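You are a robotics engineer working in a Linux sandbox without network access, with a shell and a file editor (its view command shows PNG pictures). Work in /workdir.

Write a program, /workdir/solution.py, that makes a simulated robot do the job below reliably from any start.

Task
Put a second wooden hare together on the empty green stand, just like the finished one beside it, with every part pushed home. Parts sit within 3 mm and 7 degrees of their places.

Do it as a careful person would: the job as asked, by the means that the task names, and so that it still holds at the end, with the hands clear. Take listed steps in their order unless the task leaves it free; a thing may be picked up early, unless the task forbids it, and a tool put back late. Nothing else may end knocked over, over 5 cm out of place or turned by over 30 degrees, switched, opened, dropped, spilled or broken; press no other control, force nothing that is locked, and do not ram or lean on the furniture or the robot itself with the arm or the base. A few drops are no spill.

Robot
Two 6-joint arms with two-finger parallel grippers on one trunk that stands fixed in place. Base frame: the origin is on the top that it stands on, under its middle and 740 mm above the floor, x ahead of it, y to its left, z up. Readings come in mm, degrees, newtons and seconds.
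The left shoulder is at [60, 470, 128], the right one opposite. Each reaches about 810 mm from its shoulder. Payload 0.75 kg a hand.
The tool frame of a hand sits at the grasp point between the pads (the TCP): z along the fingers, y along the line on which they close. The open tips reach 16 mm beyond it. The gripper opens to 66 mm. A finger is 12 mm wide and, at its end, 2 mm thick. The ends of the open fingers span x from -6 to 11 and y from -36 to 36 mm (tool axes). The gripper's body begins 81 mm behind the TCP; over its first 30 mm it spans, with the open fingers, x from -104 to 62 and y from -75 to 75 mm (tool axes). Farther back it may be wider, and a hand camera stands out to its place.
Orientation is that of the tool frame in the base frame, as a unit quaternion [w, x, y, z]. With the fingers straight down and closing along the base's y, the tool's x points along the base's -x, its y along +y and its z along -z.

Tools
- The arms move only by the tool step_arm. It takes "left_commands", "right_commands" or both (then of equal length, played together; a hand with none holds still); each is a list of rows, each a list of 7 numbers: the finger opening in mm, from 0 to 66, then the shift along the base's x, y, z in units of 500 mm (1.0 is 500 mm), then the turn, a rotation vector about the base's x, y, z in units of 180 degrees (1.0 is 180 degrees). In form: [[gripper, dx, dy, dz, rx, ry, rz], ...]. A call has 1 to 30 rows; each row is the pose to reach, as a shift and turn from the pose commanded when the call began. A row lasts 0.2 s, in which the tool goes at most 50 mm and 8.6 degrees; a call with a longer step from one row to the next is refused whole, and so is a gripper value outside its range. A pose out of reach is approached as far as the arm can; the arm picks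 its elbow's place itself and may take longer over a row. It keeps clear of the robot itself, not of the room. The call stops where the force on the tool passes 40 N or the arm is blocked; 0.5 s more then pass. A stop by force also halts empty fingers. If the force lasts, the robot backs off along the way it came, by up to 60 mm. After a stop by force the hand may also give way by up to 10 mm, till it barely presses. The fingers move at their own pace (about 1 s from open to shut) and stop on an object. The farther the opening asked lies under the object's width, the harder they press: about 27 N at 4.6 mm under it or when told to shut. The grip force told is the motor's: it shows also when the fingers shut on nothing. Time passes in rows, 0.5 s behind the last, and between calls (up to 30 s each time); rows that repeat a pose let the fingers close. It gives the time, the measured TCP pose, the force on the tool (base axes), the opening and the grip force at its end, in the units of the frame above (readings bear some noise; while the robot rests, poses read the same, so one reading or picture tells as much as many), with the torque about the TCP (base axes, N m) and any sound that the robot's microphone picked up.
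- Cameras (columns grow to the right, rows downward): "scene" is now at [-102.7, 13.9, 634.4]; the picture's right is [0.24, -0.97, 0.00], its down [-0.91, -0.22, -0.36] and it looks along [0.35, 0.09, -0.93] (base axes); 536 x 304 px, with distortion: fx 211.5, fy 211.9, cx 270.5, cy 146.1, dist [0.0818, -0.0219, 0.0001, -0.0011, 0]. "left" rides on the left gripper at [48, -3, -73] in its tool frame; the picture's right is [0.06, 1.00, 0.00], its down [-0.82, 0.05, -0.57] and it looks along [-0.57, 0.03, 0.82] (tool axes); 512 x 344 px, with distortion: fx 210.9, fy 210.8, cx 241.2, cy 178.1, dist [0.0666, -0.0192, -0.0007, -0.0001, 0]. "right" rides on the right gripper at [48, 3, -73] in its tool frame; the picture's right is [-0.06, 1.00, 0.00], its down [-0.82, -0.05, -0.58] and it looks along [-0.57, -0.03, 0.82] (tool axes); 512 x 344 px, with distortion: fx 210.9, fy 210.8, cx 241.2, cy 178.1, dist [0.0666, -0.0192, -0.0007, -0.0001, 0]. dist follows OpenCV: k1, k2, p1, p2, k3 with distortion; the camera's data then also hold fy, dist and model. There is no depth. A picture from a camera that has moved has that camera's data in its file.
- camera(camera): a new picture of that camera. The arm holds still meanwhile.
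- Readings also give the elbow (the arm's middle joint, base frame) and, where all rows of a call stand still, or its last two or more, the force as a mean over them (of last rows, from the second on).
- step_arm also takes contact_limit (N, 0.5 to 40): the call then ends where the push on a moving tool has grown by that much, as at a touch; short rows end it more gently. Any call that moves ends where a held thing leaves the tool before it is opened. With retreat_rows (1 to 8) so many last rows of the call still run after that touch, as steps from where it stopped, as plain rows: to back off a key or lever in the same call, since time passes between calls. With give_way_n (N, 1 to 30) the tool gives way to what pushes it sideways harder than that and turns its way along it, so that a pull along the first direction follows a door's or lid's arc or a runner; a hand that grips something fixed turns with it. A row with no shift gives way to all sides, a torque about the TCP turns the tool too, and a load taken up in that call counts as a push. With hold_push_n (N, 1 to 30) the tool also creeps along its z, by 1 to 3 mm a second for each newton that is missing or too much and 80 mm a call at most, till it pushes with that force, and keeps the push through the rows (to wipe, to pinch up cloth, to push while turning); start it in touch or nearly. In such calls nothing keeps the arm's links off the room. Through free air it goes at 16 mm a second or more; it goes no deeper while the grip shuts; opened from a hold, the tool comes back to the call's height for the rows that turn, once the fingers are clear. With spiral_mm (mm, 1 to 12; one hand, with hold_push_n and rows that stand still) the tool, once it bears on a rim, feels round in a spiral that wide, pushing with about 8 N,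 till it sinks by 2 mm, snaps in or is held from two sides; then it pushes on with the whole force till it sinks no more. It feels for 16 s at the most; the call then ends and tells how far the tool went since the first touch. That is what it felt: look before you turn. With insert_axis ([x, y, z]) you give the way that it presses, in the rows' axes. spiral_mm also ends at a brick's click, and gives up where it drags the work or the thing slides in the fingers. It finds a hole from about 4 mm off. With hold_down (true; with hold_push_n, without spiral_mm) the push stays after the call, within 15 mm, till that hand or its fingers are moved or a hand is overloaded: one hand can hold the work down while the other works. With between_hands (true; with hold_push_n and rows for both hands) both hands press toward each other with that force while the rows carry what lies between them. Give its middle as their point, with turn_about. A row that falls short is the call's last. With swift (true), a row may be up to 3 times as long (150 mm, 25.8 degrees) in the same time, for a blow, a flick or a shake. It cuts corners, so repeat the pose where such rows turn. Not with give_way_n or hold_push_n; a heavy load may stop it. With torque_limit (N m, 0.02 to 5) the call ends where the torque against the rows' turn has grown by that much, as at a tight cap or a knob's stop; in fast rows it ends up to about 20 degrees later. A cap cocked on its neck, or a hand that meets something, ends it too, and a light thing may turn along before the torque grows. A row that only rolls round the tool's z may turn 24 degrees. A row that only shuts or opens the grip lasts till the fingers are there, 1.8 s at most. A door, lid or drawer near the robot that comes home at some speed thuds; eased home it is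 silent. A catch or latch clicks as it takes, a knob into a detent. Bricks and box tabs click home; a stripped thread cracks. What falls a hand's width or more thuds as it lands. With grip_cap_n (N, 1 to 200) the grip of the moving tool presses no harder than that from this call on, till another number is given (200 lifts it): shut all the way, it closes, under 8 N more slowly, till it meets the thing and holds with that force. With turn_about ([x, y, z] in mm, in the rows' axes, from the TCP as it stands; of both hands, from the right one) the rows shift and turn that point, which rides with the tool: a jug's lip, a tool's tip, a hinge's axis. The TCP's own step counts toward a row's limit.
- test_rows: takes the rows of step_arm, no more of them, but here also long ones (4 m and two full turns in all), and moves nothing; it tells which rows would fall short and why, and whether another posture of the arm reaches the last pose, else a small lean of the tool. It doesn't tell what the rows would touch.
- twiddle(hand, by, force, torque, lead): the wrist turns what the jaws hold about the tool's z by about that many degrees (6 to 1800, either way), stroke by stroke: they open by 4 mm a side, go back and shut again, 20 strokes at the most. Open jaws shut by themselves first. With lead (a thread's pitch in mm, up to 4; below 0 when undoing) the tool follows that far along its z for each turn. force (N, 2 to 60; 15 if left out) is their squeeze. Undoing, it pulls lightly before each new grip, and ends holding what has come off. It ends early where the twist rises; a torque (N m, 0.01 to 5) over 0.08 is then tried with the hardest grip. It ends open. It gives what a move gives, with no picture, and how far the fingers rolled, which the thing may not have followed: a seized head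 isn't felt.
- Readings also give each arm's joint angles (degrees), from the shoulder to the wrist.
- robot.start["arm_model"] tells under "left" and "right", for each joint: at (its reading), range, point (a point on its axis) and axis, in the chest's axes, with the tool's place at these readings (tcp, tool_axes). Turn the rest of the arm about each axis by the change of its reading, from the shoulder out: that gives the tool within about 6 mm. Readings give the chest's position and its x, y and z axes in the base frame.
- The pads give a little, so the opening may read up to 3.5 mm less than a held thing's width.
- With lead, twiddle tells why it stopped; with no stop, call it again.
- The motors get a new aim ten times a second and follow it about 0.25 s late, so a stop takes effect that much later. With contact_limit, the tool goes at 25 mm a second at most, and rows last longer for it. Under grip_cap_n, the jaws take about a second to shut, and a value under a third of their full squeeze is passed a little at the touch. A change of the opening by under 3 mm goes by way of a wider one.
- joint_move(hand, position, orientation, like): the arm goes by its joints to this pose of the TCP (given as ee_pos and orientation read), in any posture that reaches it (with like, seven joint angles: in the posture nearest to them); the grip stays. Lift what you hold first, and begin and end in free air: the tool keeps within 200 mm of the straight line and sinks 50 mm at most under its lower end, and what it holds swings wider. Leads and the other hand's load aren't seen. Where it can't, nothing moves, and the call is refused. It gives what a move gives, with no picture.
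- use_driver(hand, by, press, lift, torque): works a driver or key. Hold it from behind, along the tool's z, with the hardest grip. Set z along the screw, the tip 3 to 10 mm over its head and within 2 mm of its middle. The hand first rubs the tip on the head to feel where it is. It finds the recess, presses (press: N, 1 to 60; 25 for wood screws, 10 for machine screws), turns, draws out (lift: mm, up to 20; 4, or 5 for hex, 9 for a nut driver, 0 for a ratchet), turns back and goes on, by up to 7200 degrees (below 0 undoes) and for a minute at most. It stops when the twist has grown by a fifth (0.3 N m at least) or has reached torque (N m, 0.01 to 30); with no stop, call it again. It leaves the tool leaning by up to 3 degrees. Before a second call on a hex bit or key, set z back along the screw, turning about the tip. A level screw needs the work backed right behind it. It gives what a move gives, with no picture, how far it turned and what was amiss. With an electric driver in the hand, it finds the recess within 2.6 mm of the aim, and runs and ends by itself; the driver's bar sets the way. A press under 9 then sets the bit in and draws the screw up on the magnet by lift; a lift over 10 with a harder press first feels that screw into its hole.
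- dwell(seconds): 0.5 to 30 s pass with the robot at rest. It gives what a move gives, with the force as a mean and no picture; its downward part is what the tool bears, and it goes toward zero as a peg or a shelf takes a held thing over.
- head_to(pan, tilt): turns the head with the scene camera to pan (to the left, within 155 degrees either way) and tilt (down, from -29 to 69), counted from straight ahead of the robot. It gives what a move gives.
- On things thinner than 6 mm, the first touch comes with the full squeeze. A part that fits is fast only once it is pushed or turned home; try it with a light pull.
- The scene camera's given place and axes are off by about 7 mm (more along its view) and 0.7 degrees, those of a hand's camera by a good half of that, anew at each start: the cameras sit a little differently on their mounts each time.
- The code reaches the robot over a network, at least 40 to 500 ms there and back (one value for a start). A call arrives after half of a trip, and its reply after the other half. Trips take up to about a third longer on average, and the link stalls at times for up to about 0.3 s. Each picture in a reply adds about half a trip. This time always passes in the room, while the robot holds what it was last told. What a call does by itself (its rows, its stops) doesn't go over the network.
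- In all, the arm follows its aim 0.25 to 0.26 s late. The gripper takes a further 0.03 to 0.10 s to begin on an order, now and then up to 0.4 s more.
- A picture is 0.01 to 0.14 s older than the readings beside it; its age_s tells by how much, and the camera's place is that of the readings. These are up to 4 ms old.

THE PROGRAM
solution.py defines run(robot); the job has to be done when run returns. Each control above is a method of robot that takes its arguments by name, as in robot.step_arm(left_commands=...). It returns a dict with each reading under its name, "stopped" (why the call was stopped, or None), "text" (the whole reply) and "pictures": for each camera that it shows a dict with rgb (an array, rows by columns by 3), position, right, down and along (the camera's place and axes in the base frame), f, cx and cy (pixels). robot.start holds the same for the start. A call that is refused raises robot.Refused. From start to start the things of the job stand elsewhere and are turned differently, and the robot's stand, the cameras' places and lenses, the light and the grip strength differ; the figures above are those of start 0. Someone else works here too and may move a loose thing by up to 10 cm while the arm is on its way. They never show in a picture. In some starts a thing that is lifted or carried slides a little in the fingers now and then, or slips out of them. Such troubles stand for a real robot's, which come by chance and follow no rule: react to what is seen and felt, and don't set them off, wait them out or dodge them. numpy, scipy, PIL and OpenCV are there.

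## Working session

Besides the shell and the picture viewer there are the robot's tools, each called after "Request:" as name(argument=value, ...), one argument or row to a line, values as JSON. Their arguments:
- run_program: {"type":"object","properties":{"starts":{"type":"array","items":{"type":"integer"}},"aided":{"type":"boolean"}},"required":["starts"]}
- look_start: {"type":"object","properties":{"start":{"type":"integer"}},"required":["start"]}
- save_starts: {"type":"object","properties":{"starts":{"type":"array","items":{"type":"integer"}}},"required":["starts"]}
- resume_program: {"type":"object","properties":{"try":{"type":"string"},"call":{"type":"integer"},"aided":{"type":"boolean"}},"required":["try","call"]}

Start 0 reads:
time: 0.0
left_ee_pos: [342.4, 84.2, 218.8]
left_orientation: [-0.004, 0.003, 1.0, 0.007]
left_force: [0.5, -0.2, -0.1]
left_moment: [0.05, 0.01, 0.0]
left_gripper_width: 65.9
left_gripper_force: 0.0
left_joint angles: [53.8, 26.0, 0.0, 55.1, 0.0, 99.9, 53.4]
left_elbow: [169.2, 321.0, 372.3]
right_ee_pos: [392.4, -318.0, 219.8]
right_orientation: [-0.007, -0.001, 1.0, -0.004]
right_force: [0.1, -0.4, 0.0]
right_moment: [0.02, 0.03, 0.05]
right_gripper_width: 65.9
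right_gripper_force: 0.0
right_joint angles: [24.6, 1.8, 0.0, 89.5, -0.1, 89.7, 24.4]
right_elbow: [122.1, -440.9, 426.1]
chest position: [-0.0, -0.1, 128.1]
chest axes: [[1.0, -0.0002, 0.0], [0.0002, 1.0, 0.0], [0.0, 0.0, 1.0]]
head pan, tilt: [13.7, 68.8]
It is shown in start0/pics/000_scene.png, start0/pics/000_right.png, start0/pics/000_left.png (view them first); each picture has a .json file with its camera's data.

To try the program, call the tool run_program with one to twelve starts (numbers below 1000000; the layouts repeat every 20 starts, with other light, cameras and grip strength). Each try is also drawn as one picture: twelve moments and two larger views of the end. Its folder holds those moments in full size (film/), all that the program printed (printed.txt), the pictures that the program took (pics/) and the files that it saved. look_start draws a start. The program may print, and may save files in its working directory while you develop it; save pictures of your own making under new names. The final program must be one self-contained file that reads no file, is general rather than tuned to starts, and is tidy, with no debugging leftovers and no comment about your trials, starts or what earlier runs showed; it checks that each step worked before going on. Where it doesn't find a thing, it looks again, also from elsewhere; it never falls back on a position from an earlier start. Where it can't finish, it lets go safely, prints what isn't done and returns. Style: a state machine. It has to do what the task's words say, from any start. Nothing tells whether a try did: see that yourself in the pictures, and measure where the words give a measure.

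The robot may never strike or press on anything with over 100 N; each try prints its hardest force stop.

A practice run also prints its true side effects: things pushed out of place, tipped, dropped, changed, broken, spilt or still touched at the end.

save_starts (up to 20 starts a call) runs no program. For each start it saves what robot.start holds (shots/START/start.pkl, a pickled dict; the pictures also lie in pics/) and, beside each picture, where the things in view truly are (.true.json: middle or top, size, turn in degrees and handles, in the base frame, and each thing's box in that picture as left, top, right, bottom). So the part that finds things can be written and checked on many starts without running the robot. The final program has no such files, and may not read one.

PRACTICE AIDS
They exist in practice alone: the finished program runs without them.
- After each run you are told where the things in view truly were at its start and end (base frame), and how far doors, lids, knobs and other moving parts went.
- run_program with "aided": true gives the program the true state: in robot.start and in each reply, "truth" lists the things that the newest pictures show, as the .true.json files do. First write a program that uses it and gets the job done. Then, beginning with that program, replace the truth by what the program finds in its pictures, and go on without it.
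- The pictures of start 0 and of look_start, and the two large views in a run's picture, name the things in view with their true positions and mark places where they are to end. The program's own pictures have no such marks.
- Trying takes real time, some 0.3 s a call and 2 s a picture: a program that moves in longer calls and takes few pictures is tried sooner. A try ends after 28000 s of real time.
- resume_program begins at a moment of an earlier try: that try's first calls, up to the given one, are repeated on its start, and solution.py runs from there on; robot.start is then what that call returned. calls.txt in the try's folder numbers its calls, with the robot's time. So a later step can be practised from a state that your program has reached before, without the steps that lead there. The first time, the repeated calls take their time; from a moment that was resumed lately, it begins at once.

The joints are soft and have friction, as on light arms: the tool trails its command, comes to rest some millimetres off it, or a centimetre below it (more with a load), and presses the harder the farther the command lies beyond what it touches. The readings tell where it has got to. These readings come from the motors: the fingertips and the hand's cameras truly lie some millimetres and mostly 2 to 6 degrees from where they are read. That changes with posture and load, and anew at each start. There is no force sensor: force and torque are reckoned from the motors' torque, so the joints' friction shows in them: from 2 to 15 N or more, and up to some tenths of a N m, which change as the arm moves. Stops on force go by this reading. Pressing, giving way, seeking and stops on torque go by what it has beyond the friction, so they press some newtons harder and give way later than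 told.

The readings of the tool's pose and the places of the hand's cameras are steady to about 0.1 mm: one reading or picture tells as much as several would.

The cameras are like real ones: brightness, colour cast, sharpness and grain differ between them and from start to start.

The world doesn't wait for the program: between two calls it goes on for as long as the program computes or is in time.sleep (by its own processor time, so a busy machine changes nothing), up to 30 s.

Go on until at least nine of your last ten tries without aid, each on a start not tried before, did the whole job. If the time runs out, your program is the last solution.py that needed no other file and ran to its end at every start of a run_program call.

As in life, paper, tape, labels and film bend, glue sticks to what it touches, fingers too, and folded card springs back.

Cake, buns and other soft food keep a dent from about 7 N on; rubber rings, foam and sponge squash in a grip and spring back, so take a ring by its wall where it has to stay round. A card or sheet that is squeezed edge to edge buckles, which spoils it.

```bash
cd /workdir; ls -laR . | head -50; cat start0/pics/*.json; nproc; python3 -c "import cv2, scipy, numpy; print(cv2.__version__, scipy.__version__, numpy.__version__)"; python3 --version
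```

```text
.:
total 16
drwxr-xr-x  4 agent agent 4096 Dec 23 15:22 .
drwxr-xr-x 22 root  root  4096 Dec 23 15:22 ..
drwxr-xr-x  2 agent agent 4096 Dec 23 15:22 pics
drwxr-xr-x  3 agent agent 4096 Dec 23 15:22 start0

./pics:
total 8
drwxr-xr-x 2 agent agent 4096 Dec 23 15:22 .
drwxr-xr-x 4 agent agent 4096 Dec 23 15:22 ..

./start0:
total 12
drwxr-xr-x 3 agent agent 4096 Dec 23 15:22 .
drwxr-xr-x 4 agent agent 4096 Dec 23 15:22 ..
drwxr-xr-x 2 agent agent 4096 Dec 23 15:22 pics

./start0/pics:
total 604
drwxr-xr-x 2 agent agent   4096 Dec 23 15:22 .
drwxr-xr-x 3 agent agent   4096 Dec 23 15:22 ..
-rw-r--r-- 1 agent agent    272 Jan  1  1970 000_left.json
-rw-r--r-- 1 agent agent 192598 Jan  1  1970 000_left.png
-rw-r--r-- 1 agent agent    277 Jan  1  1970 000_right.json
-rw-r--r-- 1 agent agent 191584 Jan  1  1970 000_right.png
-rw-r--r-- 1 agent agent    273 Jan  1  1970 000_scene.json
-rw-r--r-- 1 agent agent 206728 Jan  1  1970 000_scene.png
{"position": [295.6, 80.1, 291.8], "right": [-0.0536, 0.9984, 0.0138], "down": [0.8223, 0.0363, 0.568], "along": [0.5666, 0.0418, -0.823], "f": 210.9, "cx": 241.2, "cy": 178.1, "fy": 210.8, "dist": [0.0666, -0.0192, -0.0007, -0.0001, 0], "model": "radial", "age_s": 0.021}{"position": [345.3, -314.2, 293.2], "right": [0.0583, 0.9982, -0.0095], "down": [0.8246, -0.0427, 0.564], "along": [0.5627, -0.0407, -0.8257], "f": 210.9, "cx": 241.2, "cy": 178.1, "fy": 210.8, "dist": [0.0666, -0.0192, -0.0007, -0.0001, 0], "model": "radial", "age_s": 0.043}{"position": [-102.7, 13.9, 634.4], "right": [0.2362, -0.9717, 0.0], "down": [-0.9057, -0.2201, -0.3624], "along": [0.3521, 0.0856, -0.932], "f": 211.5, "cx": 270.5, "cy": 146.1, "fy": 211.9, "dist": [0.0818, -0.0219, 0.0001, -0.0011, 0], "model": "radial", "age_s": 0.052}2
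4.12.0 1.16.1 2.3.5
Python 3.13.15
```

View /workdir/start0/pics/000_scene.png

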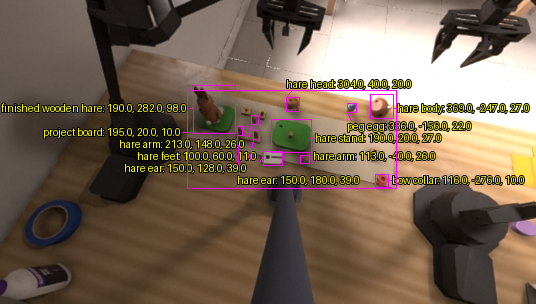

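View /workdir/start0/pics/000_right.png

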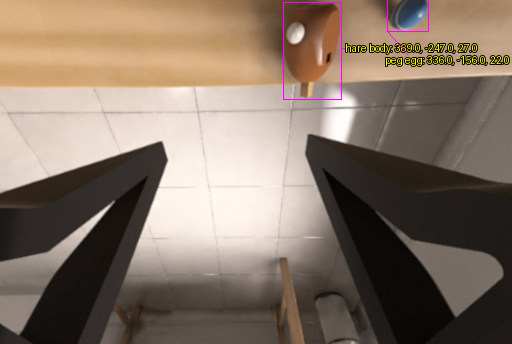

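View /workdir/start0/pics/000_left.png

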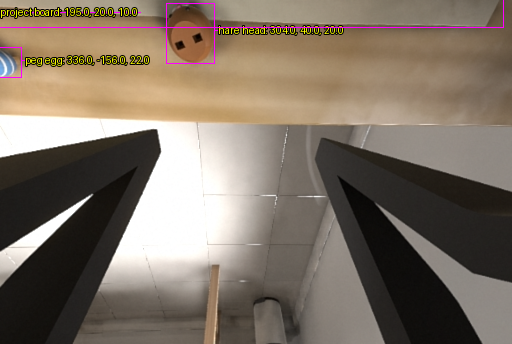

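Request:
save_starts(
  starts=[0,1,2,3,4,5,6,7,8,9,10,11,12,13,14,15,16,17,18,19],
)

```text
shots/0: start.pkl, pics/000_scene.true.json, pics/000_right.true.json, pics/000_left.true.json
shots/1: start.pkl, pics/000_scene.true.json, pics/000_right.true.json, pics/000_left.true.json
shots/2: start.pkl, pics/000_scene.true.json, pics/000_right.true.json, pics/000_left.true.json
shots/3: start.pkl, pics/000_scene.true.json, pics/000_right.true.json, pics/000_left.true.json
shots/4: start.pkl, pics/000_scene.true.json, pics/000_right.true.json, pics/000_left.true.json
shots/5: start.pkl, pics/000_scene.true.json, pics/000_right.true.json, pics/000_left.true.json
shots/6: start.pkl, pics/000_scene.true.json, pics/000_right.true.json, pics/000_left.true.json
shots/7: start.pkl, pics/000_scene.true.json, pics/000_right.true.json, pics/000_left.true.json
shots/8: start.pkl, pics/000_scene.true.json, pics/000_right.true.json, pics/000_left.true.json
shots/9: start.pkl, pics/000_scene.true.json, pics/000_right.true.json, pics/000_left.true.json
shots/10: start.pkl, pics/000_scene.true.json, pics/000_right.true.json, pics/000_left.true.json
shots/11: start.pkl, pics/000_scene.true.json, pics/000_right.true.json, pics/000_left.true.json
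shots/12: start.pkl, pics/000_scene.true.json, pics/000_right.true.json, pics/000_left.true.json
shots/13: start.pkl, pics/000_scene.true.json, pics/000_right.true.json, pics/000_left.true.json
shots/14: start.pkl, pics/000_scene.true.json, pics/000_right.true.json, pics/000_left.true.json
shots/15: start.pkl, pics/000_scene.true.json, pics/000_right.true.json, pics/000_left.true.json
shots/16: start.pkl, pics/000_scene.true.json, pics/000_right.true.json, pics/000_left.true.json
shots/17: start.pkl, pics/000_scene.true.json, pics/000_right.true.json, pics/000_left.true.json
shots/18: start.pkl, pics/000_scene.true.json, pics/000_right.true.json, pics/000_left.true.json
shots/19: start.pkl, pics/000_scene.true.json, pics/000_right.true.json, pics/000_left.true.json
```

Request:
look_start(
  start=1,
)

```text
time: 0.0
left_ee_pos: [292.9, 198.3, 304.3]
left_orientation: [-0.004, 0.002, 1.0, 0.006]
left_force: [0.4, 0.6, -0.8]
left_moment: [-0.04, 0.03, 0.01]
left_gripper_width: 65.9
left_gripper_force: 0.0
left_joint angles: [49.4, 2.2, 0.0, 72.6, 0.0, 106.0, 49.2]
left_elbow: [106.0, 416.1, 425.1]
right_ee_pos: [336.7, -103.1, 218.7]
right_orientation: [-0.005, -0.002, 1.0, -0.007]
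right_force: [0.4, -0.4, 0.9]
right_moment: [0.01, -0.02, -0.01]
right_gripper_width: 65.9
right_gripper_force: 0.0
right_joint angles: [53.0, 21.4, 0.0, 62.4, 0.1, 97.3, 52.7]
right_elbow: [158.9, -337.9, 386.0]
chest position: [0.1, 0.1, 128.1]
chest axes: [[1.0, -0.0002, 0.0], [0.0002, 1.0, 0.0], [0.0, 0.0, 1.0]]
head pan, tilt: [-21.5, 59.7]
pictures: runs/002_start1/pics/000_scene.png, runs/002_start1/pics/000_right.png, runs/002_start1/pics/000_left.png
```

```bash
cd /workdir; ls shots/0/pics; cat shots/0/pics/000_scene.true.json; echo; python3 -c "
import pickle
s=pickle.load(open('shots/0/start.pkl','rb'))
for k,v in s.items():
    if k=='pictures':
        for c,p in v.items(): print(c,{a:(b if a!='rgb' else b.shape) for a,b in p.items()})
    else: print(k,repr(v))
"
```

```text
000_left.json
000_left.png
000_left.true.json
000_right.json
000_right.png
000_right.true.json
000_scene.json
000_scene.png
000_scene.true.json
{"time_s": 0.0, "things": [{"name": "hare feet", "centre": [100.0, 60.0, 11.0], "size": [42.0, 61.0, 9.0], "yaw": 13.0, "tilt": 0, "foot_top_z": [6.0, 15.0], "box": [263, 151, 282, 165]}, {"name": "hare body", "centre": [369.0, -247.0, 27.0], "size": [44.0, 63.0, 84.0], "yaw": 89.0, "tilt": 96, "foot_top_z": [-15.0, 69.0], "box": [370, 94, 393, 118]}, {"name": "hare arm", "centre": [113.0, -40.0, 26.0], "size": [21.0, 18.0, 40.0], "yaw": 74.0, "tilt": 0, "foot_top_z": [6.0, 46.0], "box": [300, 155, 309, 163]}, {"name": "hare arm", "centre": [213.0, 148.0, 26.0], "size": [21.0, 18.0, 40.0], "yaw": 124.0, "tilt": 0, "foot_top_z": [6.0, 46.0], "box": [251, 115, 258, 124]}, {"name": "bow collar", "centre": [116.0, -276.0, 10.0], "size": [30.0, 36.0, 8.0], "yaw": -102.0, "tilt": 0, "foot_top_z": [6.0, 14.0], "box": [375, 174, 388, 187]}, {"name":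 "hare head", "centre": [304.0, 40.0, 20.0], "size": [46.0, 46.0, 34.0], "yaw": -70.0, "tilt": 15, "foot_top_z": [-4.0, 44.0], "box": [286, 97, 299, 111]}, {"name": "hare ear", "centre": [150.0, 128.0, 39.0], "size": [16.0, 6.0, 63.0], "yaw": 90.0, "tilt": 0, "foot_top_z": [8.0, 71.0], "box": [253, 130, 259, 139]}, {"name": "hare ear", "centre": [150.0, 180.0, 39.0], "size": [16.0, 6.0, 63.0], "yaw": 90.0, "tilt": 0, "foot_top_z": [8.0, 71.0], "box": [237, 126, 242, 135]}, {"name": "peg egg", "centre": [336.0, -156.0, 22.0], "size": [26.0, 26.0, 44.0], "yaw": -92.0, "tilt": 0, "foot_top_z": [0.0, 44.0], "box": [347, 103, 356, 112]}, {"name": "hare stand", "centre": [190.0, 20.0, 27.0], "size": [120.0, 96.0, 41.0], "yaw": 90.0, "tilt": 0, "foot_top_z": [6.0, 47.0], "box": [271, 119, 311, 152]}, {"name": "project board", "centre": [195.0, 20.0, 10.0], "size": [660.0, 190.0, 19.0], "yaw": 90.0, "tilt": 0, "foot_top_z": [0.0, 19.0], "box": [187, 90, 396, 188]}, {"name": "finished wooden hare", "centre": [190.0, 282.0, 98.0], "size": [120.0, 96.0, 183.0], "yaw": 90.0, "tilt": 0, "foot_top_z": [6.0, 189.0], "box": [193, 85, 235, 133]}]}
stopped None
text 'time: 0.0\nleft_ee_pos: [342.4, 84.2, 218.8]\nleft_orientation: [-0.004, 0.003, 1.0, 0.007]\nleft_force: [0.5, -0.2, -0.1]\nleft_moment: [0.05, 0.01, 0.0]\nleft_gripper_width: 65.9\nleft_gripper_force: 0.0\nleft_joint angles: [53.8, 26.0, 0.0, 55.1, 0.0, 99.9, 53.4]\nleft_elbow: [169.2, 321.0, 372.3]\nright_ee_pos: [392.4, -318.0, 219.8]\nright_orientation: [-0.007, -0.001, 1.0, -0.004]\nright_force: [0.1, -0.4, 0.0]\nright_moment: [0.02, 0.03, 0.05]\nright_gripper_width: 65.9\nright_gripper_force: 0.0\nright_joint angles: [24.6, 1.8, 0.0, 89.5, -0.1, 89.7, 24.4]\nright_elbow: [122.1, -440.9, 426.1]\nchest position: [-0.0, -0.1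, 128.1]\nchest axes: [[1.0, -0.0002, 0.0], [0.0002, 1.0, 0.0], [0.0, 0.0, 1.0]]\nhead pan, tilt: [13.7, 68.8]'
time 0.0
left_ee_pos [342.4, 84.2, 218.8]
left_orientation [-0.004, 0.003, 1.0, 0.007]
left_force [0.5, -0.2, -0.1]
left_moment [0.05, 0.01, 0.0]
left_gripper_width 65.9
left_gripper_force 0.0
left_joint angles [53.8, 26.0, 0.0, 55.1, 0.0, 99.9, 53.4]
left_elbow [169.2, 321.0, 372.3]
right_ee_pos [392.4, -318.0, 219.8]
right_orientation [-0.007, -0.001, 1.0, -0.004]
right_force [0.1, -0.4, 0.0]
right_moment [0.02, 0.03, 0.05]
right_gripper_width 65.9
right_gripper_force 0.0
right_joint angles [24.6, 1.8, 0.0, 89.5, -0.1, 89.7, 24.4]
right_elbow [122.1, -440.9, 426.1]
chest position [-0.0, -0.1, 128.1]
chest axes [[1.0, -0.0002, 0.0], [0.0002, 1.0, 0.0], [0.0, 0.0, 1.0]]
head pan, tilt [13.7, 68.8]
scene {'position': array([-102.7,   13.9,  634.4]), 'right': array([ 0.2362, -0.9717,  0.    ]), 'down': array([-0.9057, -0.2201, -0.3624]), 'along': array([ 0.3521,  0.0856, -0.932 ]), 'f': 211.5, 'cx': 270.5, 'cy': 146.1, 'fy': 211.9, 'dist': array([ 0.0818, -0.0219,  0.0001, -0.0011,  0.    ]), 'model': 'radial', 'age_s': 0.052, 'rgb': (304, 536, 3)}
right {'position': array([ 345.3, -314.2,  293.2]), 'right': array([ 0.0583,  0.9982, -0.0095]), 'down': array([ 0.8246, -0.0427,  0.564 ]), 'along': array([ 0.5627, -0.0407, -0.8257]), 'f': 210.9, 'cx': 241.2, 'cy': 178.1, 'fy': 210.8, 'dist': array([ 0.0666, -0.0192, -0.0007, -0.0001,  0.    ]), 'model': 'radial', 'age_s': 0.043, 'rgb': (344, 512, 3)}
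left {'position': array([295.6,  80.1, 291.8]), 'right': array([-0.0536,  0.9984,  0.0138]), 'down': array([0.8223, 0.0363, 0.568 ]), 'along': array([ 0.5666,  0.0418, -0.823 ]), 'f': 210.9, 'cx': 241.2, 'cy': 178.1, 'fy': 210.8, 'dist': array([ 0.0666, -0.0192, -0.0007, -0.0001,  0.    ]), 'model': 'radial', 'age_s': 0.021, 'rgb': (344, 512, 3)}
arm_model {'left': {'at': [53.79, 25.97, 0.0, 55.07, 0.0, 99.93, 53.43], 'range': [[-175.0, 175.0], [-104.0, 70.0], [0.0, 0.0], [2.0, 178.0], [-175.0, 175.0], [-105.0, 126.0], [-175.0, 175.0]], 'point': [[60.0, 470.0, -48.0], [60.0, 470.0, 0.0], [60.0, 470.0, 0.0], [169.3, 320.8, 243.7], [286.0, 161.4, 274.8], [344.3, 81.7, 290.4], [343.3, 83.1, 185.6]], 'axis': [[0.0, 0.0, -1.0], [0.8068, 0.5908, 0.0], [0.0, 0.0, 0.0], [0.8068, 0.5908, 0.0], [-0.5836, 0.797, -0.1557], [0.8068, 0.5908, 0.0001], [0.0099, -0.0137, 0.9999]], 'slides': [False, False, False, False, False, False, False], 'tcp': [342.4, 84.4, 90.7], 'tool_axes': [[-0.9999, 0.0053, 0.0092], [0.0054, 0.9999, 0.0136], [-0.0091, 0.0137, -0.9999]]}, 'right': {'at': [24.63, 1.77, 0.0, 89.46, -0.09, 89.73, 24.44], 'range': [[-175.0, 175.0], [-104.0, 70.0], [0.0, 0.0], [2.0, 178.0], [-175.0, 175.0], [-105.0, 126.0], [-175.0, 175.0]], 'point': [[60.0, -470.0, -48.0], [60.0, -470.0, 0.0], [60.0, -470.0, 0.0], [122.6, -441.3, 298.0], [304.3, -358.0, 293.8], [395.2, -316.3, 291.6], [393.7, -317.2, 186.9]], 'axis': [[0.0, 0.0, 1.0], [-0.4168, 0.909, 0.0], [0.0, 0.0, 0.0], [-0.4168, 0.909, 0.0], [0.9088, 0.4167, -0.0215], [-0.4168, 0.909, -0.0015], [-0.0146, -0.0084, -0.9999]], 'slides': [False, False, False, False, False, False, False], 'tcp': [392.3, -318.0, 91.9], 'tool_axes': [[-0.9999, -0.0025, 0.0138], [-0.0026, 1.0, -0.0083], [-0.0138, -0.0084, -0.9999]]}}
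```

View /workdir/runs/002_start1/pics/000_scene.png

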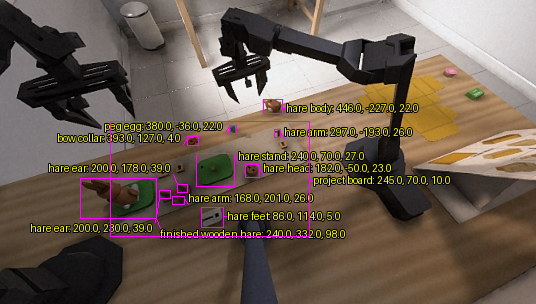

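```bash
cd /workdir; python3 -c "
import json
for s in range(20):
    T={}
    for c in ['scene','left','right']:
        for t in json.load(open(f'shots/{s}/pics/000_{c}.true.json'))['things']:
            T[(t['name'],tuple(t['centre']))]=t
    print('---',s)
    for k in sorted(T):
        t=T[k]; print('  ',t['name'],t['centre'],t['size'],t['yaw'],t['tilt'],t['foot_top_z'], {a:b for a,b in t.items() if a not in ('name','centre','size','yaw','tilt','foot_top_z','box')} or '')
" | tr -d ',' | sed 's/\.0//g'
```

```text
--- 0
   bow collar [116 -276 10] [30 36 8] -102 0 [6 14] 
   finished wooden hare [190 282 98] [120 96 183] 90 0 [6 189] 
   hare arm [113 -40 26] [21 18 40] 74 0 [6 46] 
   hare arm [213 148 26] [21 18 40] 124 0 [6 46] 
   hare body [369 -247 27] [44 63 84] 89 96 [-15 69] 
   hare ear [150 128 39] [16 6 63] 90 0 [8 71] 
   hare ear [150 180 39] [16 6 63] 90 0 [8 71] 
   hare feet [100 60 11] [42 61 9] 13 0 [6 15] 
   hare head [304 40 20] [46 46 34] -70 15 [-4 44] 
   hare stand [190 20 27] [120 96 41] 90 0 [6 47] 
   peg egg [336 -156 22] [26 26 44] -92 0 [0 44] 
   project board [195 20 10] [660 190 19] 90 0 [0 19] 
--- 1
   bow collar [393 127 4] [30 36 8] 12 0 [0 8] 
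   finished wooden hare [240 332 98] [120 96 183] 90 0 [6 189] 
   hare arm [168 201 26] [21 18 40] -62 0 [6 46] 
   hare arm [297 -193 26] [21 18 40] -107 0 [6 46] 
   hare body [446 -227 22] [44 63 84] -116 90 [0 44] 
   hare ear [200 178 39] [16 6 63] 90 0 [8 71] 
   hare ear [200 230 39] [16 6 63] 90 0 [8 71] 
   hare feet [86 114 5] [42 61 9] 179 0 [0 9] 
   hare head [182 -50 23] [46 46 34] -147 0 [6 40] 
   hare stand [240 70 27] [120 96 41] 90 0 [6 47] 
   peg egg [380 -36 22] [26 26 44] 117 0 [0 44] 
   project board [245 70 10] [660 190 19] 90 0 [0 19] 
--- 2
   bow collar [402 -116 4] [30 36 8] -178 0 [0 8] 
   finished wooden hare [240 282 98] [120 96 183] 90 0 [6 189] 
   hare arm [168 138 26] [21 18 40] -34 0 [6 46] 
   hare arm [397 -69 20] [21 18 40] -87 0 [0 40] 
   hare body [330 -293 48] [44 63 84] -154 0 [6 90] 
   hare ear [200 128 39] [16 6 63] 90 0 [8 71] 
   hare ear [200 180 39] [16 6 63] 90 0 [8 71] 
   hare feet [305 -138 11] [42 61 9] -40 0 [6 15] 
   hare head [208 -265 23] [46 46 34] -45 0 [6 40] 
   hare stand [240 20 27] [120 96 41] 90 0 [6 47] 
   peg egg [104 173 22] [26 26 44] 16 0 [0 44] 
   project board [245 20 10] [660 190 19] 90 0 [0 19] 
--- 3
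   bow collar [198 -102 10] [30 36 8] -6 0 [6 14] 
   finished wooden hare [190 282 98] [120 96 183] 90 0 [6 189] 
   hare arm [74 -116 20] [21 18 40] 22 0 [0 40] 
   hare arm [218 -342 9] [21 18 40] -5 89 [-1 18] 
   hare body [2 -199 28] [44 63 84] -60 96 [-12 69] 
   hare ear [150 128 39] [16 6 63] 90 0 [8 71] 
   hare ear [150 180 39] [16 6 63] 90 0 [8 71] 
   hare feet [294 74 10] [42 61 9] 30 10 [-1 20] 
   hare head [305 -259 20] [46 46 34] 28 14 [-4 44] 
   hare stand [190 20 27] [120 96 41] 90 0 [6 47] 
   peg egg [327 -34 22] [26 26 44] 165 0 [0 44] 
   project board [195 20 10] [660 190 19] 90 0 [0 19] 
--- 4
   bow collar [241 -125 10] [30 36 8] -110 0 [6 14] 
   finished wooden hare [190 282 98] [120 96 183] 90 0 [6 189] 
   hare arm [329 39 20] [21 18 40] 103 0 [0 40] 
   hare arm [369 -125 20] [21 18 40] 48 0 [0 40] 
   hare body [52 -120 42] [44 63 84] -100 0 [0 84] 
   hare ear [150 128 39] [16 6 63] 90 0 [8 71] 
   hare ear [150 180 39] [16 6 63] 90 0 [8 71] 
   hare feet [149 -312 10] [42 61 9] 109 12 [0 21] 
   hare head [298 -26 21] [46 46 34] -54 28 [-9 51] 
   hare stand [190 20 27] [120 96 41] 90 0 [6 47] 
   peg egg [326 254 22] [26 26 44] 170 0 [0 44] 
   project board [195 20 10] [660 190 19] 90 0 [0 19] 
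--- 5
   bow collar [171 -178 10] [30 36 8] -88 0 [6 14] 
   finished wooden hare [190 282 98] [120 96 183] 90 0 [6 189] 
   hare arm [48 178 20] [21 18 40] -56 0 [0 40] 
   hare arm [72 -94 9] [21 18 40] -101 89 [-1 18] 
   hare body [368 85 22] [44 63 84] -151 90 [0 44] 
   hare ear [150 128 39] [16 6 63] 90 0 [8 71] 
   hare ear [150 180 39] [16 6 63] 90 0 [8 71] 
   hare feet [144 -279 11] [42 61 9] 17 0 [6 15] 
   hare head [331 -201 17] [46 46 34] -126 0 [0 34] 
   peg egg [244 -120 28] [26 26 44] 42 0 [6 50] 
--- 6
   bow collar [201 -117 10] [30 36 8] 158 0 [6 14] 
   finished wooden hare [240 282 98] [120 96 183] 90 0 [6 189] 
   hare arm [104 52 9] [21 18 40] -92 89 [-1 18] 
   hare arm [339 -236 26] [21 18 40] -125 0 [6 46] 
   hare body [97 145 42] [44 63 84] -50 0 [0 84] 
   hare ear [200 128 39] [16 6 63] 90 0 [8 71] 
   hare ear [200 180 39] [16 6 63] 90 0 [8 71] 
   hare feet [358 30 8] [42 61 9] 139 7 [0 17] 
   hare head [282 -104 23] [46 46 34] -96 0 [6 40] 
   hare stand [240 20 27] [120 96 41] 90 0 [6 47] 
   peg egg [115 263 22] [26 26 44] 107 0 [0 44] 
   project board [245 20 10] [660 190 19] 90 0 [0 19] 
--- 7
   bow collar [262 -306 10] [30 36 8] 9 0 [6 14] 
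   egg-shaped soap [130 -640 9] [40 54 18] 10 0 [0 18] 
   finished wooden hare [240 282 98] [120 96 183] 90 0 [6 189] 
   hare arm [170 -179 26] [21 18 40] 76 0 [6 46] 
   hare arm [213 -114 26] [21 18 40] 95 0 [6 46] 
   hare body [73 -244 42] [44 63 84] 46 0 [0 84] 
   hare ear [200 128 39] [16 6 63] 90 0 [8 71] 
   hare ear [200 180 39] [16 6 63] 90 0 [8 71] 
   hare feet [383 -24 5] [42 61 9] 52 0 [0 9] 
   hare head [290 -146 23] [46 46 34] 106 0 [6 40] 
   hare stand [240 20 27] [120 96 41] 90 0 [6 47] 
   peg egg [82 -16 22] [26 26 44] 156 0 [0 44] 
   project board [245 20 10] [660 190 19] 90 0 [0 19] 
--- 8
   bow collar [155 -315 9] [30 36 8] -79 18 [-1 18] 
   finished wooden hare [190 282 98] [120 96 183] 90 0 [6 189] 
   hare arm [63 -20 9] [21 18 40] 100 89 [-1 18] 
   hare arm [335 4 20] [21 18 40] 110 0 [0 40] 
   hare body [224 -112 48] [44 63 84] -63 0 [6 90] 
   hare ear [150 128 39] [16 6 63] 90 0 [8 71] 
   hare ear [150 180 39] [16 6 63] 90 0 [8 71] 
   hare feet [344 -173 5] [42 61 9] 44 0 [0 9] 
   hare head [317 -303 17] [46 46 34] -35 0 [0 34] 
   hare stand [190 20 27] [120 96 41] 90 0 [6 47] 
   peg egg [65 82 22] [26 26 44] -168 0 [0 44] 
   project board [195 20 10] [660 190 19] 90 0 [0 19] 
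--- 9
   bow collar [331 58 10] [30 36 8] 167 0 [6 14] 
   finished wooden hare [240 282 98] [120 96 183] 90 0 [6 189] 
   hare arm [260 114 26] [21 18 40] 49 0 [6 46] 
   hare arm [313 -267 26] [21 18 40] 131 0 [6 46] 
   hare body [390 -5 42] [44 63 84] -81 0 [0 84] 
   hare ear [200 128 39] [16 6 63] 90 0 [8 71] 
   hare ear [200 180 39] [16 6 63] 90 0 [8 71] 
   hare feet [212 -126 11] [42 61 9] 99 0 [6 15] 
   hare head [139 -205 20] [46 46 34] 48 20 [-7 47] 
   hare stand [240 20 27] [120 96 41] 90 0 [6 47] 
   peg egg [100 116 22] [26 26 44] -105 0 [0 44] 
   project board [245 20 10] [660 190 19] 90 0 [0 19] 
--- 10
   bow collar [221 -297 10] [30 36 8] -123 0 [6 14] 
   finished wooden hare [190 282 98] [120 96 183] 90 0 [6 189] 
   hare arm [67 -155 20] [21 18 40] -49 0 [0 40] 
   hare arm [178 -190 26] [21 18 40] -147 0 [6 46] 
   hare body [367 -241 28] [44 63 84] 91 96 [-12 69] 
   hare ear [150 128 39] [16 6 63] 90 0 [8 71] 
   hare ear [150 180 39] [16 6 63] 90 0 [8 71] 
   hare feet [85 -233 8] [42 61 9] 170 9 [0 17] 
   hare head [338 -36 17] [46 46 34] 32 0 [0 34] 
   hare stand [190 20 27] [120 96 41] 90 0 [6 47] 
   peg egg [339 78 22] [26 26 44] 21 0 [0 44] 
   project board [195 20 10] [660 190 19] 90 0 [0 19] 
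--- 11
   bow collar [285 -179 10] [30 36 8] 114 0 [6 14] 
   finished wooden hare [190 282 98] [120 96 183] 90 0 [6 189] 
   hare arm [51 76 20] [21 18 40] 172 0 [0 40] 
   hare arm [260 -284 26] [21 18 40] -141 0 [6 46] 
   hare body [351 175 42] [44 63 84] 172 0 [0 84] 
   hare ear [150 128 39] [16 6 63] 90 0 [8 71] 
   hare ear [150 180 39] [16 6 63] 90 0 [8 71] 
   hare feet [165 -331 8] [42 61 9] -145 7 [-1 17] 
   hare head [341 70 17] [46 46 34] -73 0 [0 34] 
   hare stand [190 20 27] [120 96 41] 90 0 [6 47] 
   peg egg [254 108 28] [26 26 44] -10 0 [6 50] 
   project board [195 20 10] [660 190 19] 90 0 [0 19] 
--- 12
   bow collar [256 -154 10] [30 36 8] -133 0 [6 14] 
   finished wooden hare [190 332 98] [120 96 183] 90 0 [6 189] 
   hare arm [189 -245 26] [21 18 40] 66 0 [6 46] 
   hare arm [268 153 26] [21 18 40] -130 0 [6 46] 
   hare body [33 -202 28] [44 63 84] -82 96 [-12 69] 
   hare ear [150 178 39] [16 6 63] 90 0 [8 71] 
   hare ear [150 230 39] [16 6 63] 90 0 [8 71] 
   hare feet [347 -73 5] [42 61 9] 158 0 [0 9] 
   hare head [123 -76 23] [46 46 34] 12 0 [6 40] 
   hare stand [190 70 27] [120 96 41] 90 0 [6 47] 
   peg egg [275 10 28] [26 26 44] 43 0 [6 50] 
   project board [195 70 10] [660 190 19] 90 0 [0 19] 
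--- 13
   bow collar [348 109 8] [30 36 8] 99 13 [0 17] 
   finished wooden hare [240 282 98] [120 96 183] 90 0 [6 189] 
   hare arm [210 -254 26] [21 18 40] -77 0 [6 46] 
   hare arm [390 -110 20] [21 18 40] 119 0 [0 40] 
   hare body [322 -271 48] [44 63 84] 161 0 [6 90] 
   hare ear [200 128 39] [16 6 63] 90 0 [8 71] 
   hare ear [200 180 39] [16 6 63] 90 0 [8 71] 
   hare feet [356 1 8] [42 61 9] -157 8 [0 17] 
   hare head [167 -115 23] [46 46 34] -85 0 [6 40] 
   hare stand [240 20 27] [120 96 41] 90 0 [6 47] 
   peg egg [339 199 28] [26 26 44] 163 0 [6 50] 
   project board [245 20 10] [660 190 19] 90 0 [0 19] 
--- 14
   bow collar [245 -265 10] [30 36 8] 177 0 [6 14] 
   finished wooden hare [190 232 98] [120 96 183] 90 0 [6 189] 
   hare arm [61 -157 20] [21 18 40] -143 0 [0 40] 
   hare arm [333 -137 20] [21 18 40] -96 0 [0 40] 
   hare body [154 -331 48] [44 63 84] -26 0 [6 90] 
   hare ear [150 78 39] [16 6 63] 90 0 [8 71] 
   hare ear [150 130 39] [16 6 63] 90 0 [8 71] 
   hare feet [228 -166 11] [42 61 9] -109 0 [6 15] 
   hare head [175 -240 23] [46 46 34] -77 0 [6 40] 
   hare stand [190 -30 27] [120 96 41] 90 0 [6 47] 
   peg egg [211 92 28] [26 26 44] -6 0 [6 50] 
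   project board [195 -30 10] [660 190 19] 90 0 [0 19] 
--- 15
   bow collar [191 -253 10] [30 36 8] 1 0 [6 14] 
   finished wooden hare [240 332 98] [120 96 183] 90 0 [6 189] 
   hare arm [164 312 26] [21 18 40] 114 0 [6 46] 
   hare arm [329 -155 26] [21 18 40] -39 0 [6 46] 
   hare body [301 -221 48] [44 63 84] -151 0 [6 90] 
   hare ear [200 178 39] [16 6 63] 90 0 [8 71] 
   hare ear [200 230 39] [16 6 63] 90 0 [8 71] 
   hare feet [382 285 5] [42 61 9] 122 0 [0 9] 
   hare head [268 -62 23] [46 46 34] -168 0 [6 40] 
   hare stand [240 70 27] [120 96 41] 90 0 [6 47] 
   peg egg [83 128 22] [26 26 44] 95 0 [0 44] 
   project board [245 70 10] [660 190 19] 90 0 [0 19] 
--- 16
   bow collar [399 145 4] [30 36 8] 21 0 [0 8] 
   finished wooden hare [240 332 98] [120 96 183] 90 0 [6 189] 
   hare arm [366 280 11] [21 18 40] 60 90 [0 21] 
   hare arm [418 32 20] [21 18 40] -178 0 [0 40] 
   hare body [211 -362 22] [44 63 84] 126 90 [0 44] 
   hare ear [200 178 39] [16 6 63] 90 0 [8 71] 
   hare ear [200 230 39] [16 6 63] 90 0 [8 71] 
   hare feet [194 -268 9] [42 61 9] -78 11 [0 18] 
   hare head [230 -68 23] [46 46 34] 172 0 [6 40] 
   hare stand [240 70 27] [120 96 41] 90 0 [6 47] 
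   peg egg [152 48 28] [26 26 44] -42 0 [6 50] 
   project board [245 70 10] [660 190 19] 90 0 [0 19] 
--- 17
   bow collar [286 140 10] [30 36 8] 71 0 [6 14] 
   finished wooden hare [190 332 98] [120 96 183] 90 0 [6 189] 
   hare arm [329 -11 20] [21 18 40] -108 0 [0 40] 
   hare arm [341 248 20] [21 18 40] 88 0 [0 40] 
   hare body [257 -155 48] [44 63 84] -104 0 [6 90] 
   hare ear [150 178 39] [16 6 63] 90 0 [8 71] 
   hare ear [150 230 39] [16 6 63] 90 0 [8 71] 
   hare feet [255 -271 9] [42 61 9] 162 8 [0 18] 
   hare head [121 -233 23] [46 46 34] 40 0 [6 40] 
   hare stand [190 70 27] [120 96 41] 90 0 [6 47] 
   peg egg [366 38 22] [26 26 44] -44 0 [0 44] 
   project board [195 70 10] [660 190 19] 90 0 [0 19] 
--- 18
   bow collar [344 -142 9] [30 36 8] -119 18 [-2 20] 
   finished wooden hare [240 332 98] [120 96 183] 90 0 [6 189] 
   hare arm [323 -202 26] [21 18 40] 61 0 [6 46] 
   hare arm [367 161 11] [21 18 40] 29 90 [0 21] 
   hare body [332 263 48] [44 63 84] 1 0 [6 90] 
   hare ear [200 178 39] [16 6 63] 90 0 [8 71] 
   hare ear [200 230 39] [16 6 63] 90 0 [8 71] 
   hare feet [102 -155 5] [42 61 9] 133 0 [0 9] 
   hare head [369 -34 17] [46 46 34] 85 0 [0 34] 
   hare stand [240 70 27] [120 96 41] 90 0 [6 47] 
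   peg egg [422 170 13] [26 26 44] 74 86 [-7 32] 
   project board [245 70 10] [660 190 19] 90 0 [0 19] 
--- 19
   bow collar [109 157 10] [30 36 8] 164 0 [6 14] 
   finished wooden hare [190 332 98] [120 96 183] 90 0 [6 189] 
   hare arm [97 -214 26] [21 18 40] -11 0 [6 46] 
   hare arm [265 279 26] [21 18 40] -39 0 [6 46] 
   hare body [268 -280 42] [44 63 84] 1 0 [0 84] 
   hare ear [150 178 39] [16 6 63] 90 0 [8 71] 
   hare ear [150 230 39] [16 6 63] 90 0 [8 71] 
   hare feet [313 -44 8] [42 61 9] 64 6 [0 16] 
   hare head [241 -186 23] [46 46 34] 43 0 [6 40] 
   hare stand [190 70 27] [120 96 41] 90 0 [6 47] 
   peg egg [277 222 28] [26 26 44] 90 0 [6 50] 
   project board [195 70 10] [660 190 19] 90 0 [0 19] 
```

```bash
cd /workdir; mkdir -p v; python3 -c "
import pickle,cv2,numpy as np
for g in range(4):
    ims=[]
    for s in range(g*6,min(20,g*6+6)):
        d=pickle.load(open(f'shots/{s}/start.pkl','rb'))
        im=d['pictures']['scene']['rgb'][:,:,::-1].copy()
        print(s,im.shape,d['head pan, tilt'],d['pictures']['scene']['position'],d['pictures']['scene']['f'],d['pictures']['left']['f'],d['pictures']['left']['rgb'].shape, d['left_ee_pos'],d['right_ee_pos'], d['chest position'])
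        im=cv2.resize(im,None,fx=1.6,fy=1.6,interpolation=cv2.INTER_CUBIC)
        cv2.putText(im,str(s),(5,25),0,0.8,(0,255,255),2)
        ims.append(im)
    while len(ims)<6: ims.append(ims[0]*0)
    cv2.imwrite(f'v/sc{g}.png',np.vstack([np.hstack(ims[i:i+2]) for i in (0,2,4)]))
"
```

```text
0 (304, 536, 3) [13.7, 68.8] [-102.7   13.9  634.4] 211.5 210.9 (344, 512, 3) [342.4, 84.2, 218.8] [392.4, -318.0, 219.8] [-0.0, -0.1, 128.1]
1 (304, 536, 3) [-21.5, 59.7] [-93.8 -26.  644.9] 189.9 210.9 (344, 512, 3) [292.9, 198.3, 304.3] [336.7, -103.1, 218.7] [0.1, 0.1, 128.1]
2 (304, 536, 3) [-6.5, 56.3] [-85.2  -8.5 649.2] 202.8 210.9 (344, 512, 3) [319.5, 149.1, 219.5] [330.1, -125.1, 258.2] [0.1, 0.1, 128.0]
3 (304, 536, 3) [-10.4, 64.1] [-95.7 -11.8 639.7] 197.4 210.9 (344, 512, 3) [348.1, 58.0, 218.5] [342.2, -239.3, 240.9] [0.1, 0.2, 128.0]
4 (304, 536, 3) [-8.1, 64.6] [-95.9  -9.1 639.1] 234.1 210.9 (344, 512, 3) [340.0, 91.4, 218.6] [310.3, -169.0, 280.5] [0.1, -0.1, 128.1]
5 (304, 536, 3) [2.2, 59.1] [-88.2   2.7 645.6] 252.8 210.9 (344, 512, 3) [395.3, 469.3, 203.4] [284.5, -306.3, 336.6] [-0.0, -0.0, 128.1]
6 (304, 536, 3) [12.7, 63.7] [-95.7  14.5 640.1] 239.3 210.9 (344, 512, 3) [323.6, 140.0, 219.5] [265.4, -113.4, 277.3] [-0.1, -0.1, 128.0]
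7 (304, 536, 3) [-14.7, 68.2] [-102.3  -15.1  635.1] 234.3 210.9 (344, 512, 3) [350.9, 28.4, 217.3] [367.1, -356.9, 255.8] [0.1, 0.0, 128.0]
8 (304, 536, 3) [-6.4, 65.4] [-96.8  -7.1 638.1] 194.2 210.9 (344, 512, 3) [287.5, 16.5, 217.7] [348.7, -229.6, 220.0] [-0.0, -0.1, 128.1]
9 (304, 536, 3) [-17.5, 62.9] [-96.1 -20.1 641. ] 208.7 210.9 (344, 512, 3) [334.1, 113.2, 249.6] [323.4, -139.5, 218.8] [-0.1, -0.1, 128.0]
10 (304, 536, 3) [-9.0, 67.7] [-100.3   -9.4  635.7] 246.4 210.9 (344, 512, 3) [288.1, 18.5, 217.9] [355.7, -455.7, 331.0] [0.0, -0.1, 128.0]
11 (304, 536, 3) [5.4, 55.3] [-83.9   7.2 650.6] 194.8 210.9 (344, 512, 3) [288.6, 1.1, 217.4] [295.8, -295.8, 348.9] [-0.2, 0.1, 128.0]
12 (304, 536, 3) [-27.1, 68.8] [-107.5  -26.7  634.5] 195.8 210.9 (344, 512, 3) [345.7, 70.3, 218.3] [298.1, -189.3, 258.6] [0.0, 0.1, 128.0]
13 (304, 536, 3) [-1.6, 50.6] [-78.4  -2.2 657. ] 181.3 210.9 (344, 512, 3) [299.4, 188.7, 279.0] [345.9, -71.0, 218.1] [-0.0, -0.0, 128.0]
14 (304, 536, 3) [-33.2, 56.8] [-97.5 -40.9 648.5] 206.7 210.9 (344, 512, 3) [288.7, -7.0, 212.0] [356.7, -414.7, 306.8] [-0.1, -0.2, 128.0]
15 (304, 536, 3) [5.3, 62.9] [-93.3   6.2 641. ] 243.3 210.9 (344, 512, 3) [366.1, 292.8, 258.3] [286.7, -36.4, 267.0] [0.2, -0.1, 128.2]
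16 (304, 536, 3) [-18.3, 54.5] [-86.6 -24.3 651.6] 218.9 210.9 (344, 512, 3) [360.9, 209.3, 219.8] [271.0, -99.7, 268.9] [-0.0, 0.1, 128.0]
17 (304, 536, 3) [10.0, 58.9] [-89.   12.6 645.9] 227.8 210.9 (344, 512, 3) [297.8, 191.8, 294.7] [341.9, -85.5, 218.6] [0.1, -0.0, 128.1]
18 (304, 536, 3) [20.9, 63.5] [-98.1  23.6 640.3] 246.0 210.9 (344, 512, 3) [323.5, 140.0, 218.8] [311.2, -167.0, 264.0] [-0.0, -0.0, 128.0]
19 (304, 536, 3) [3.4, 68.8] [-101.3    3.6  634.6] 251.7 210.9 (344, 512, 3) [328.5, 316.4, 257.7] [288.4, -5.4, 217.6] [0.0, -0.2, 128.0]
```

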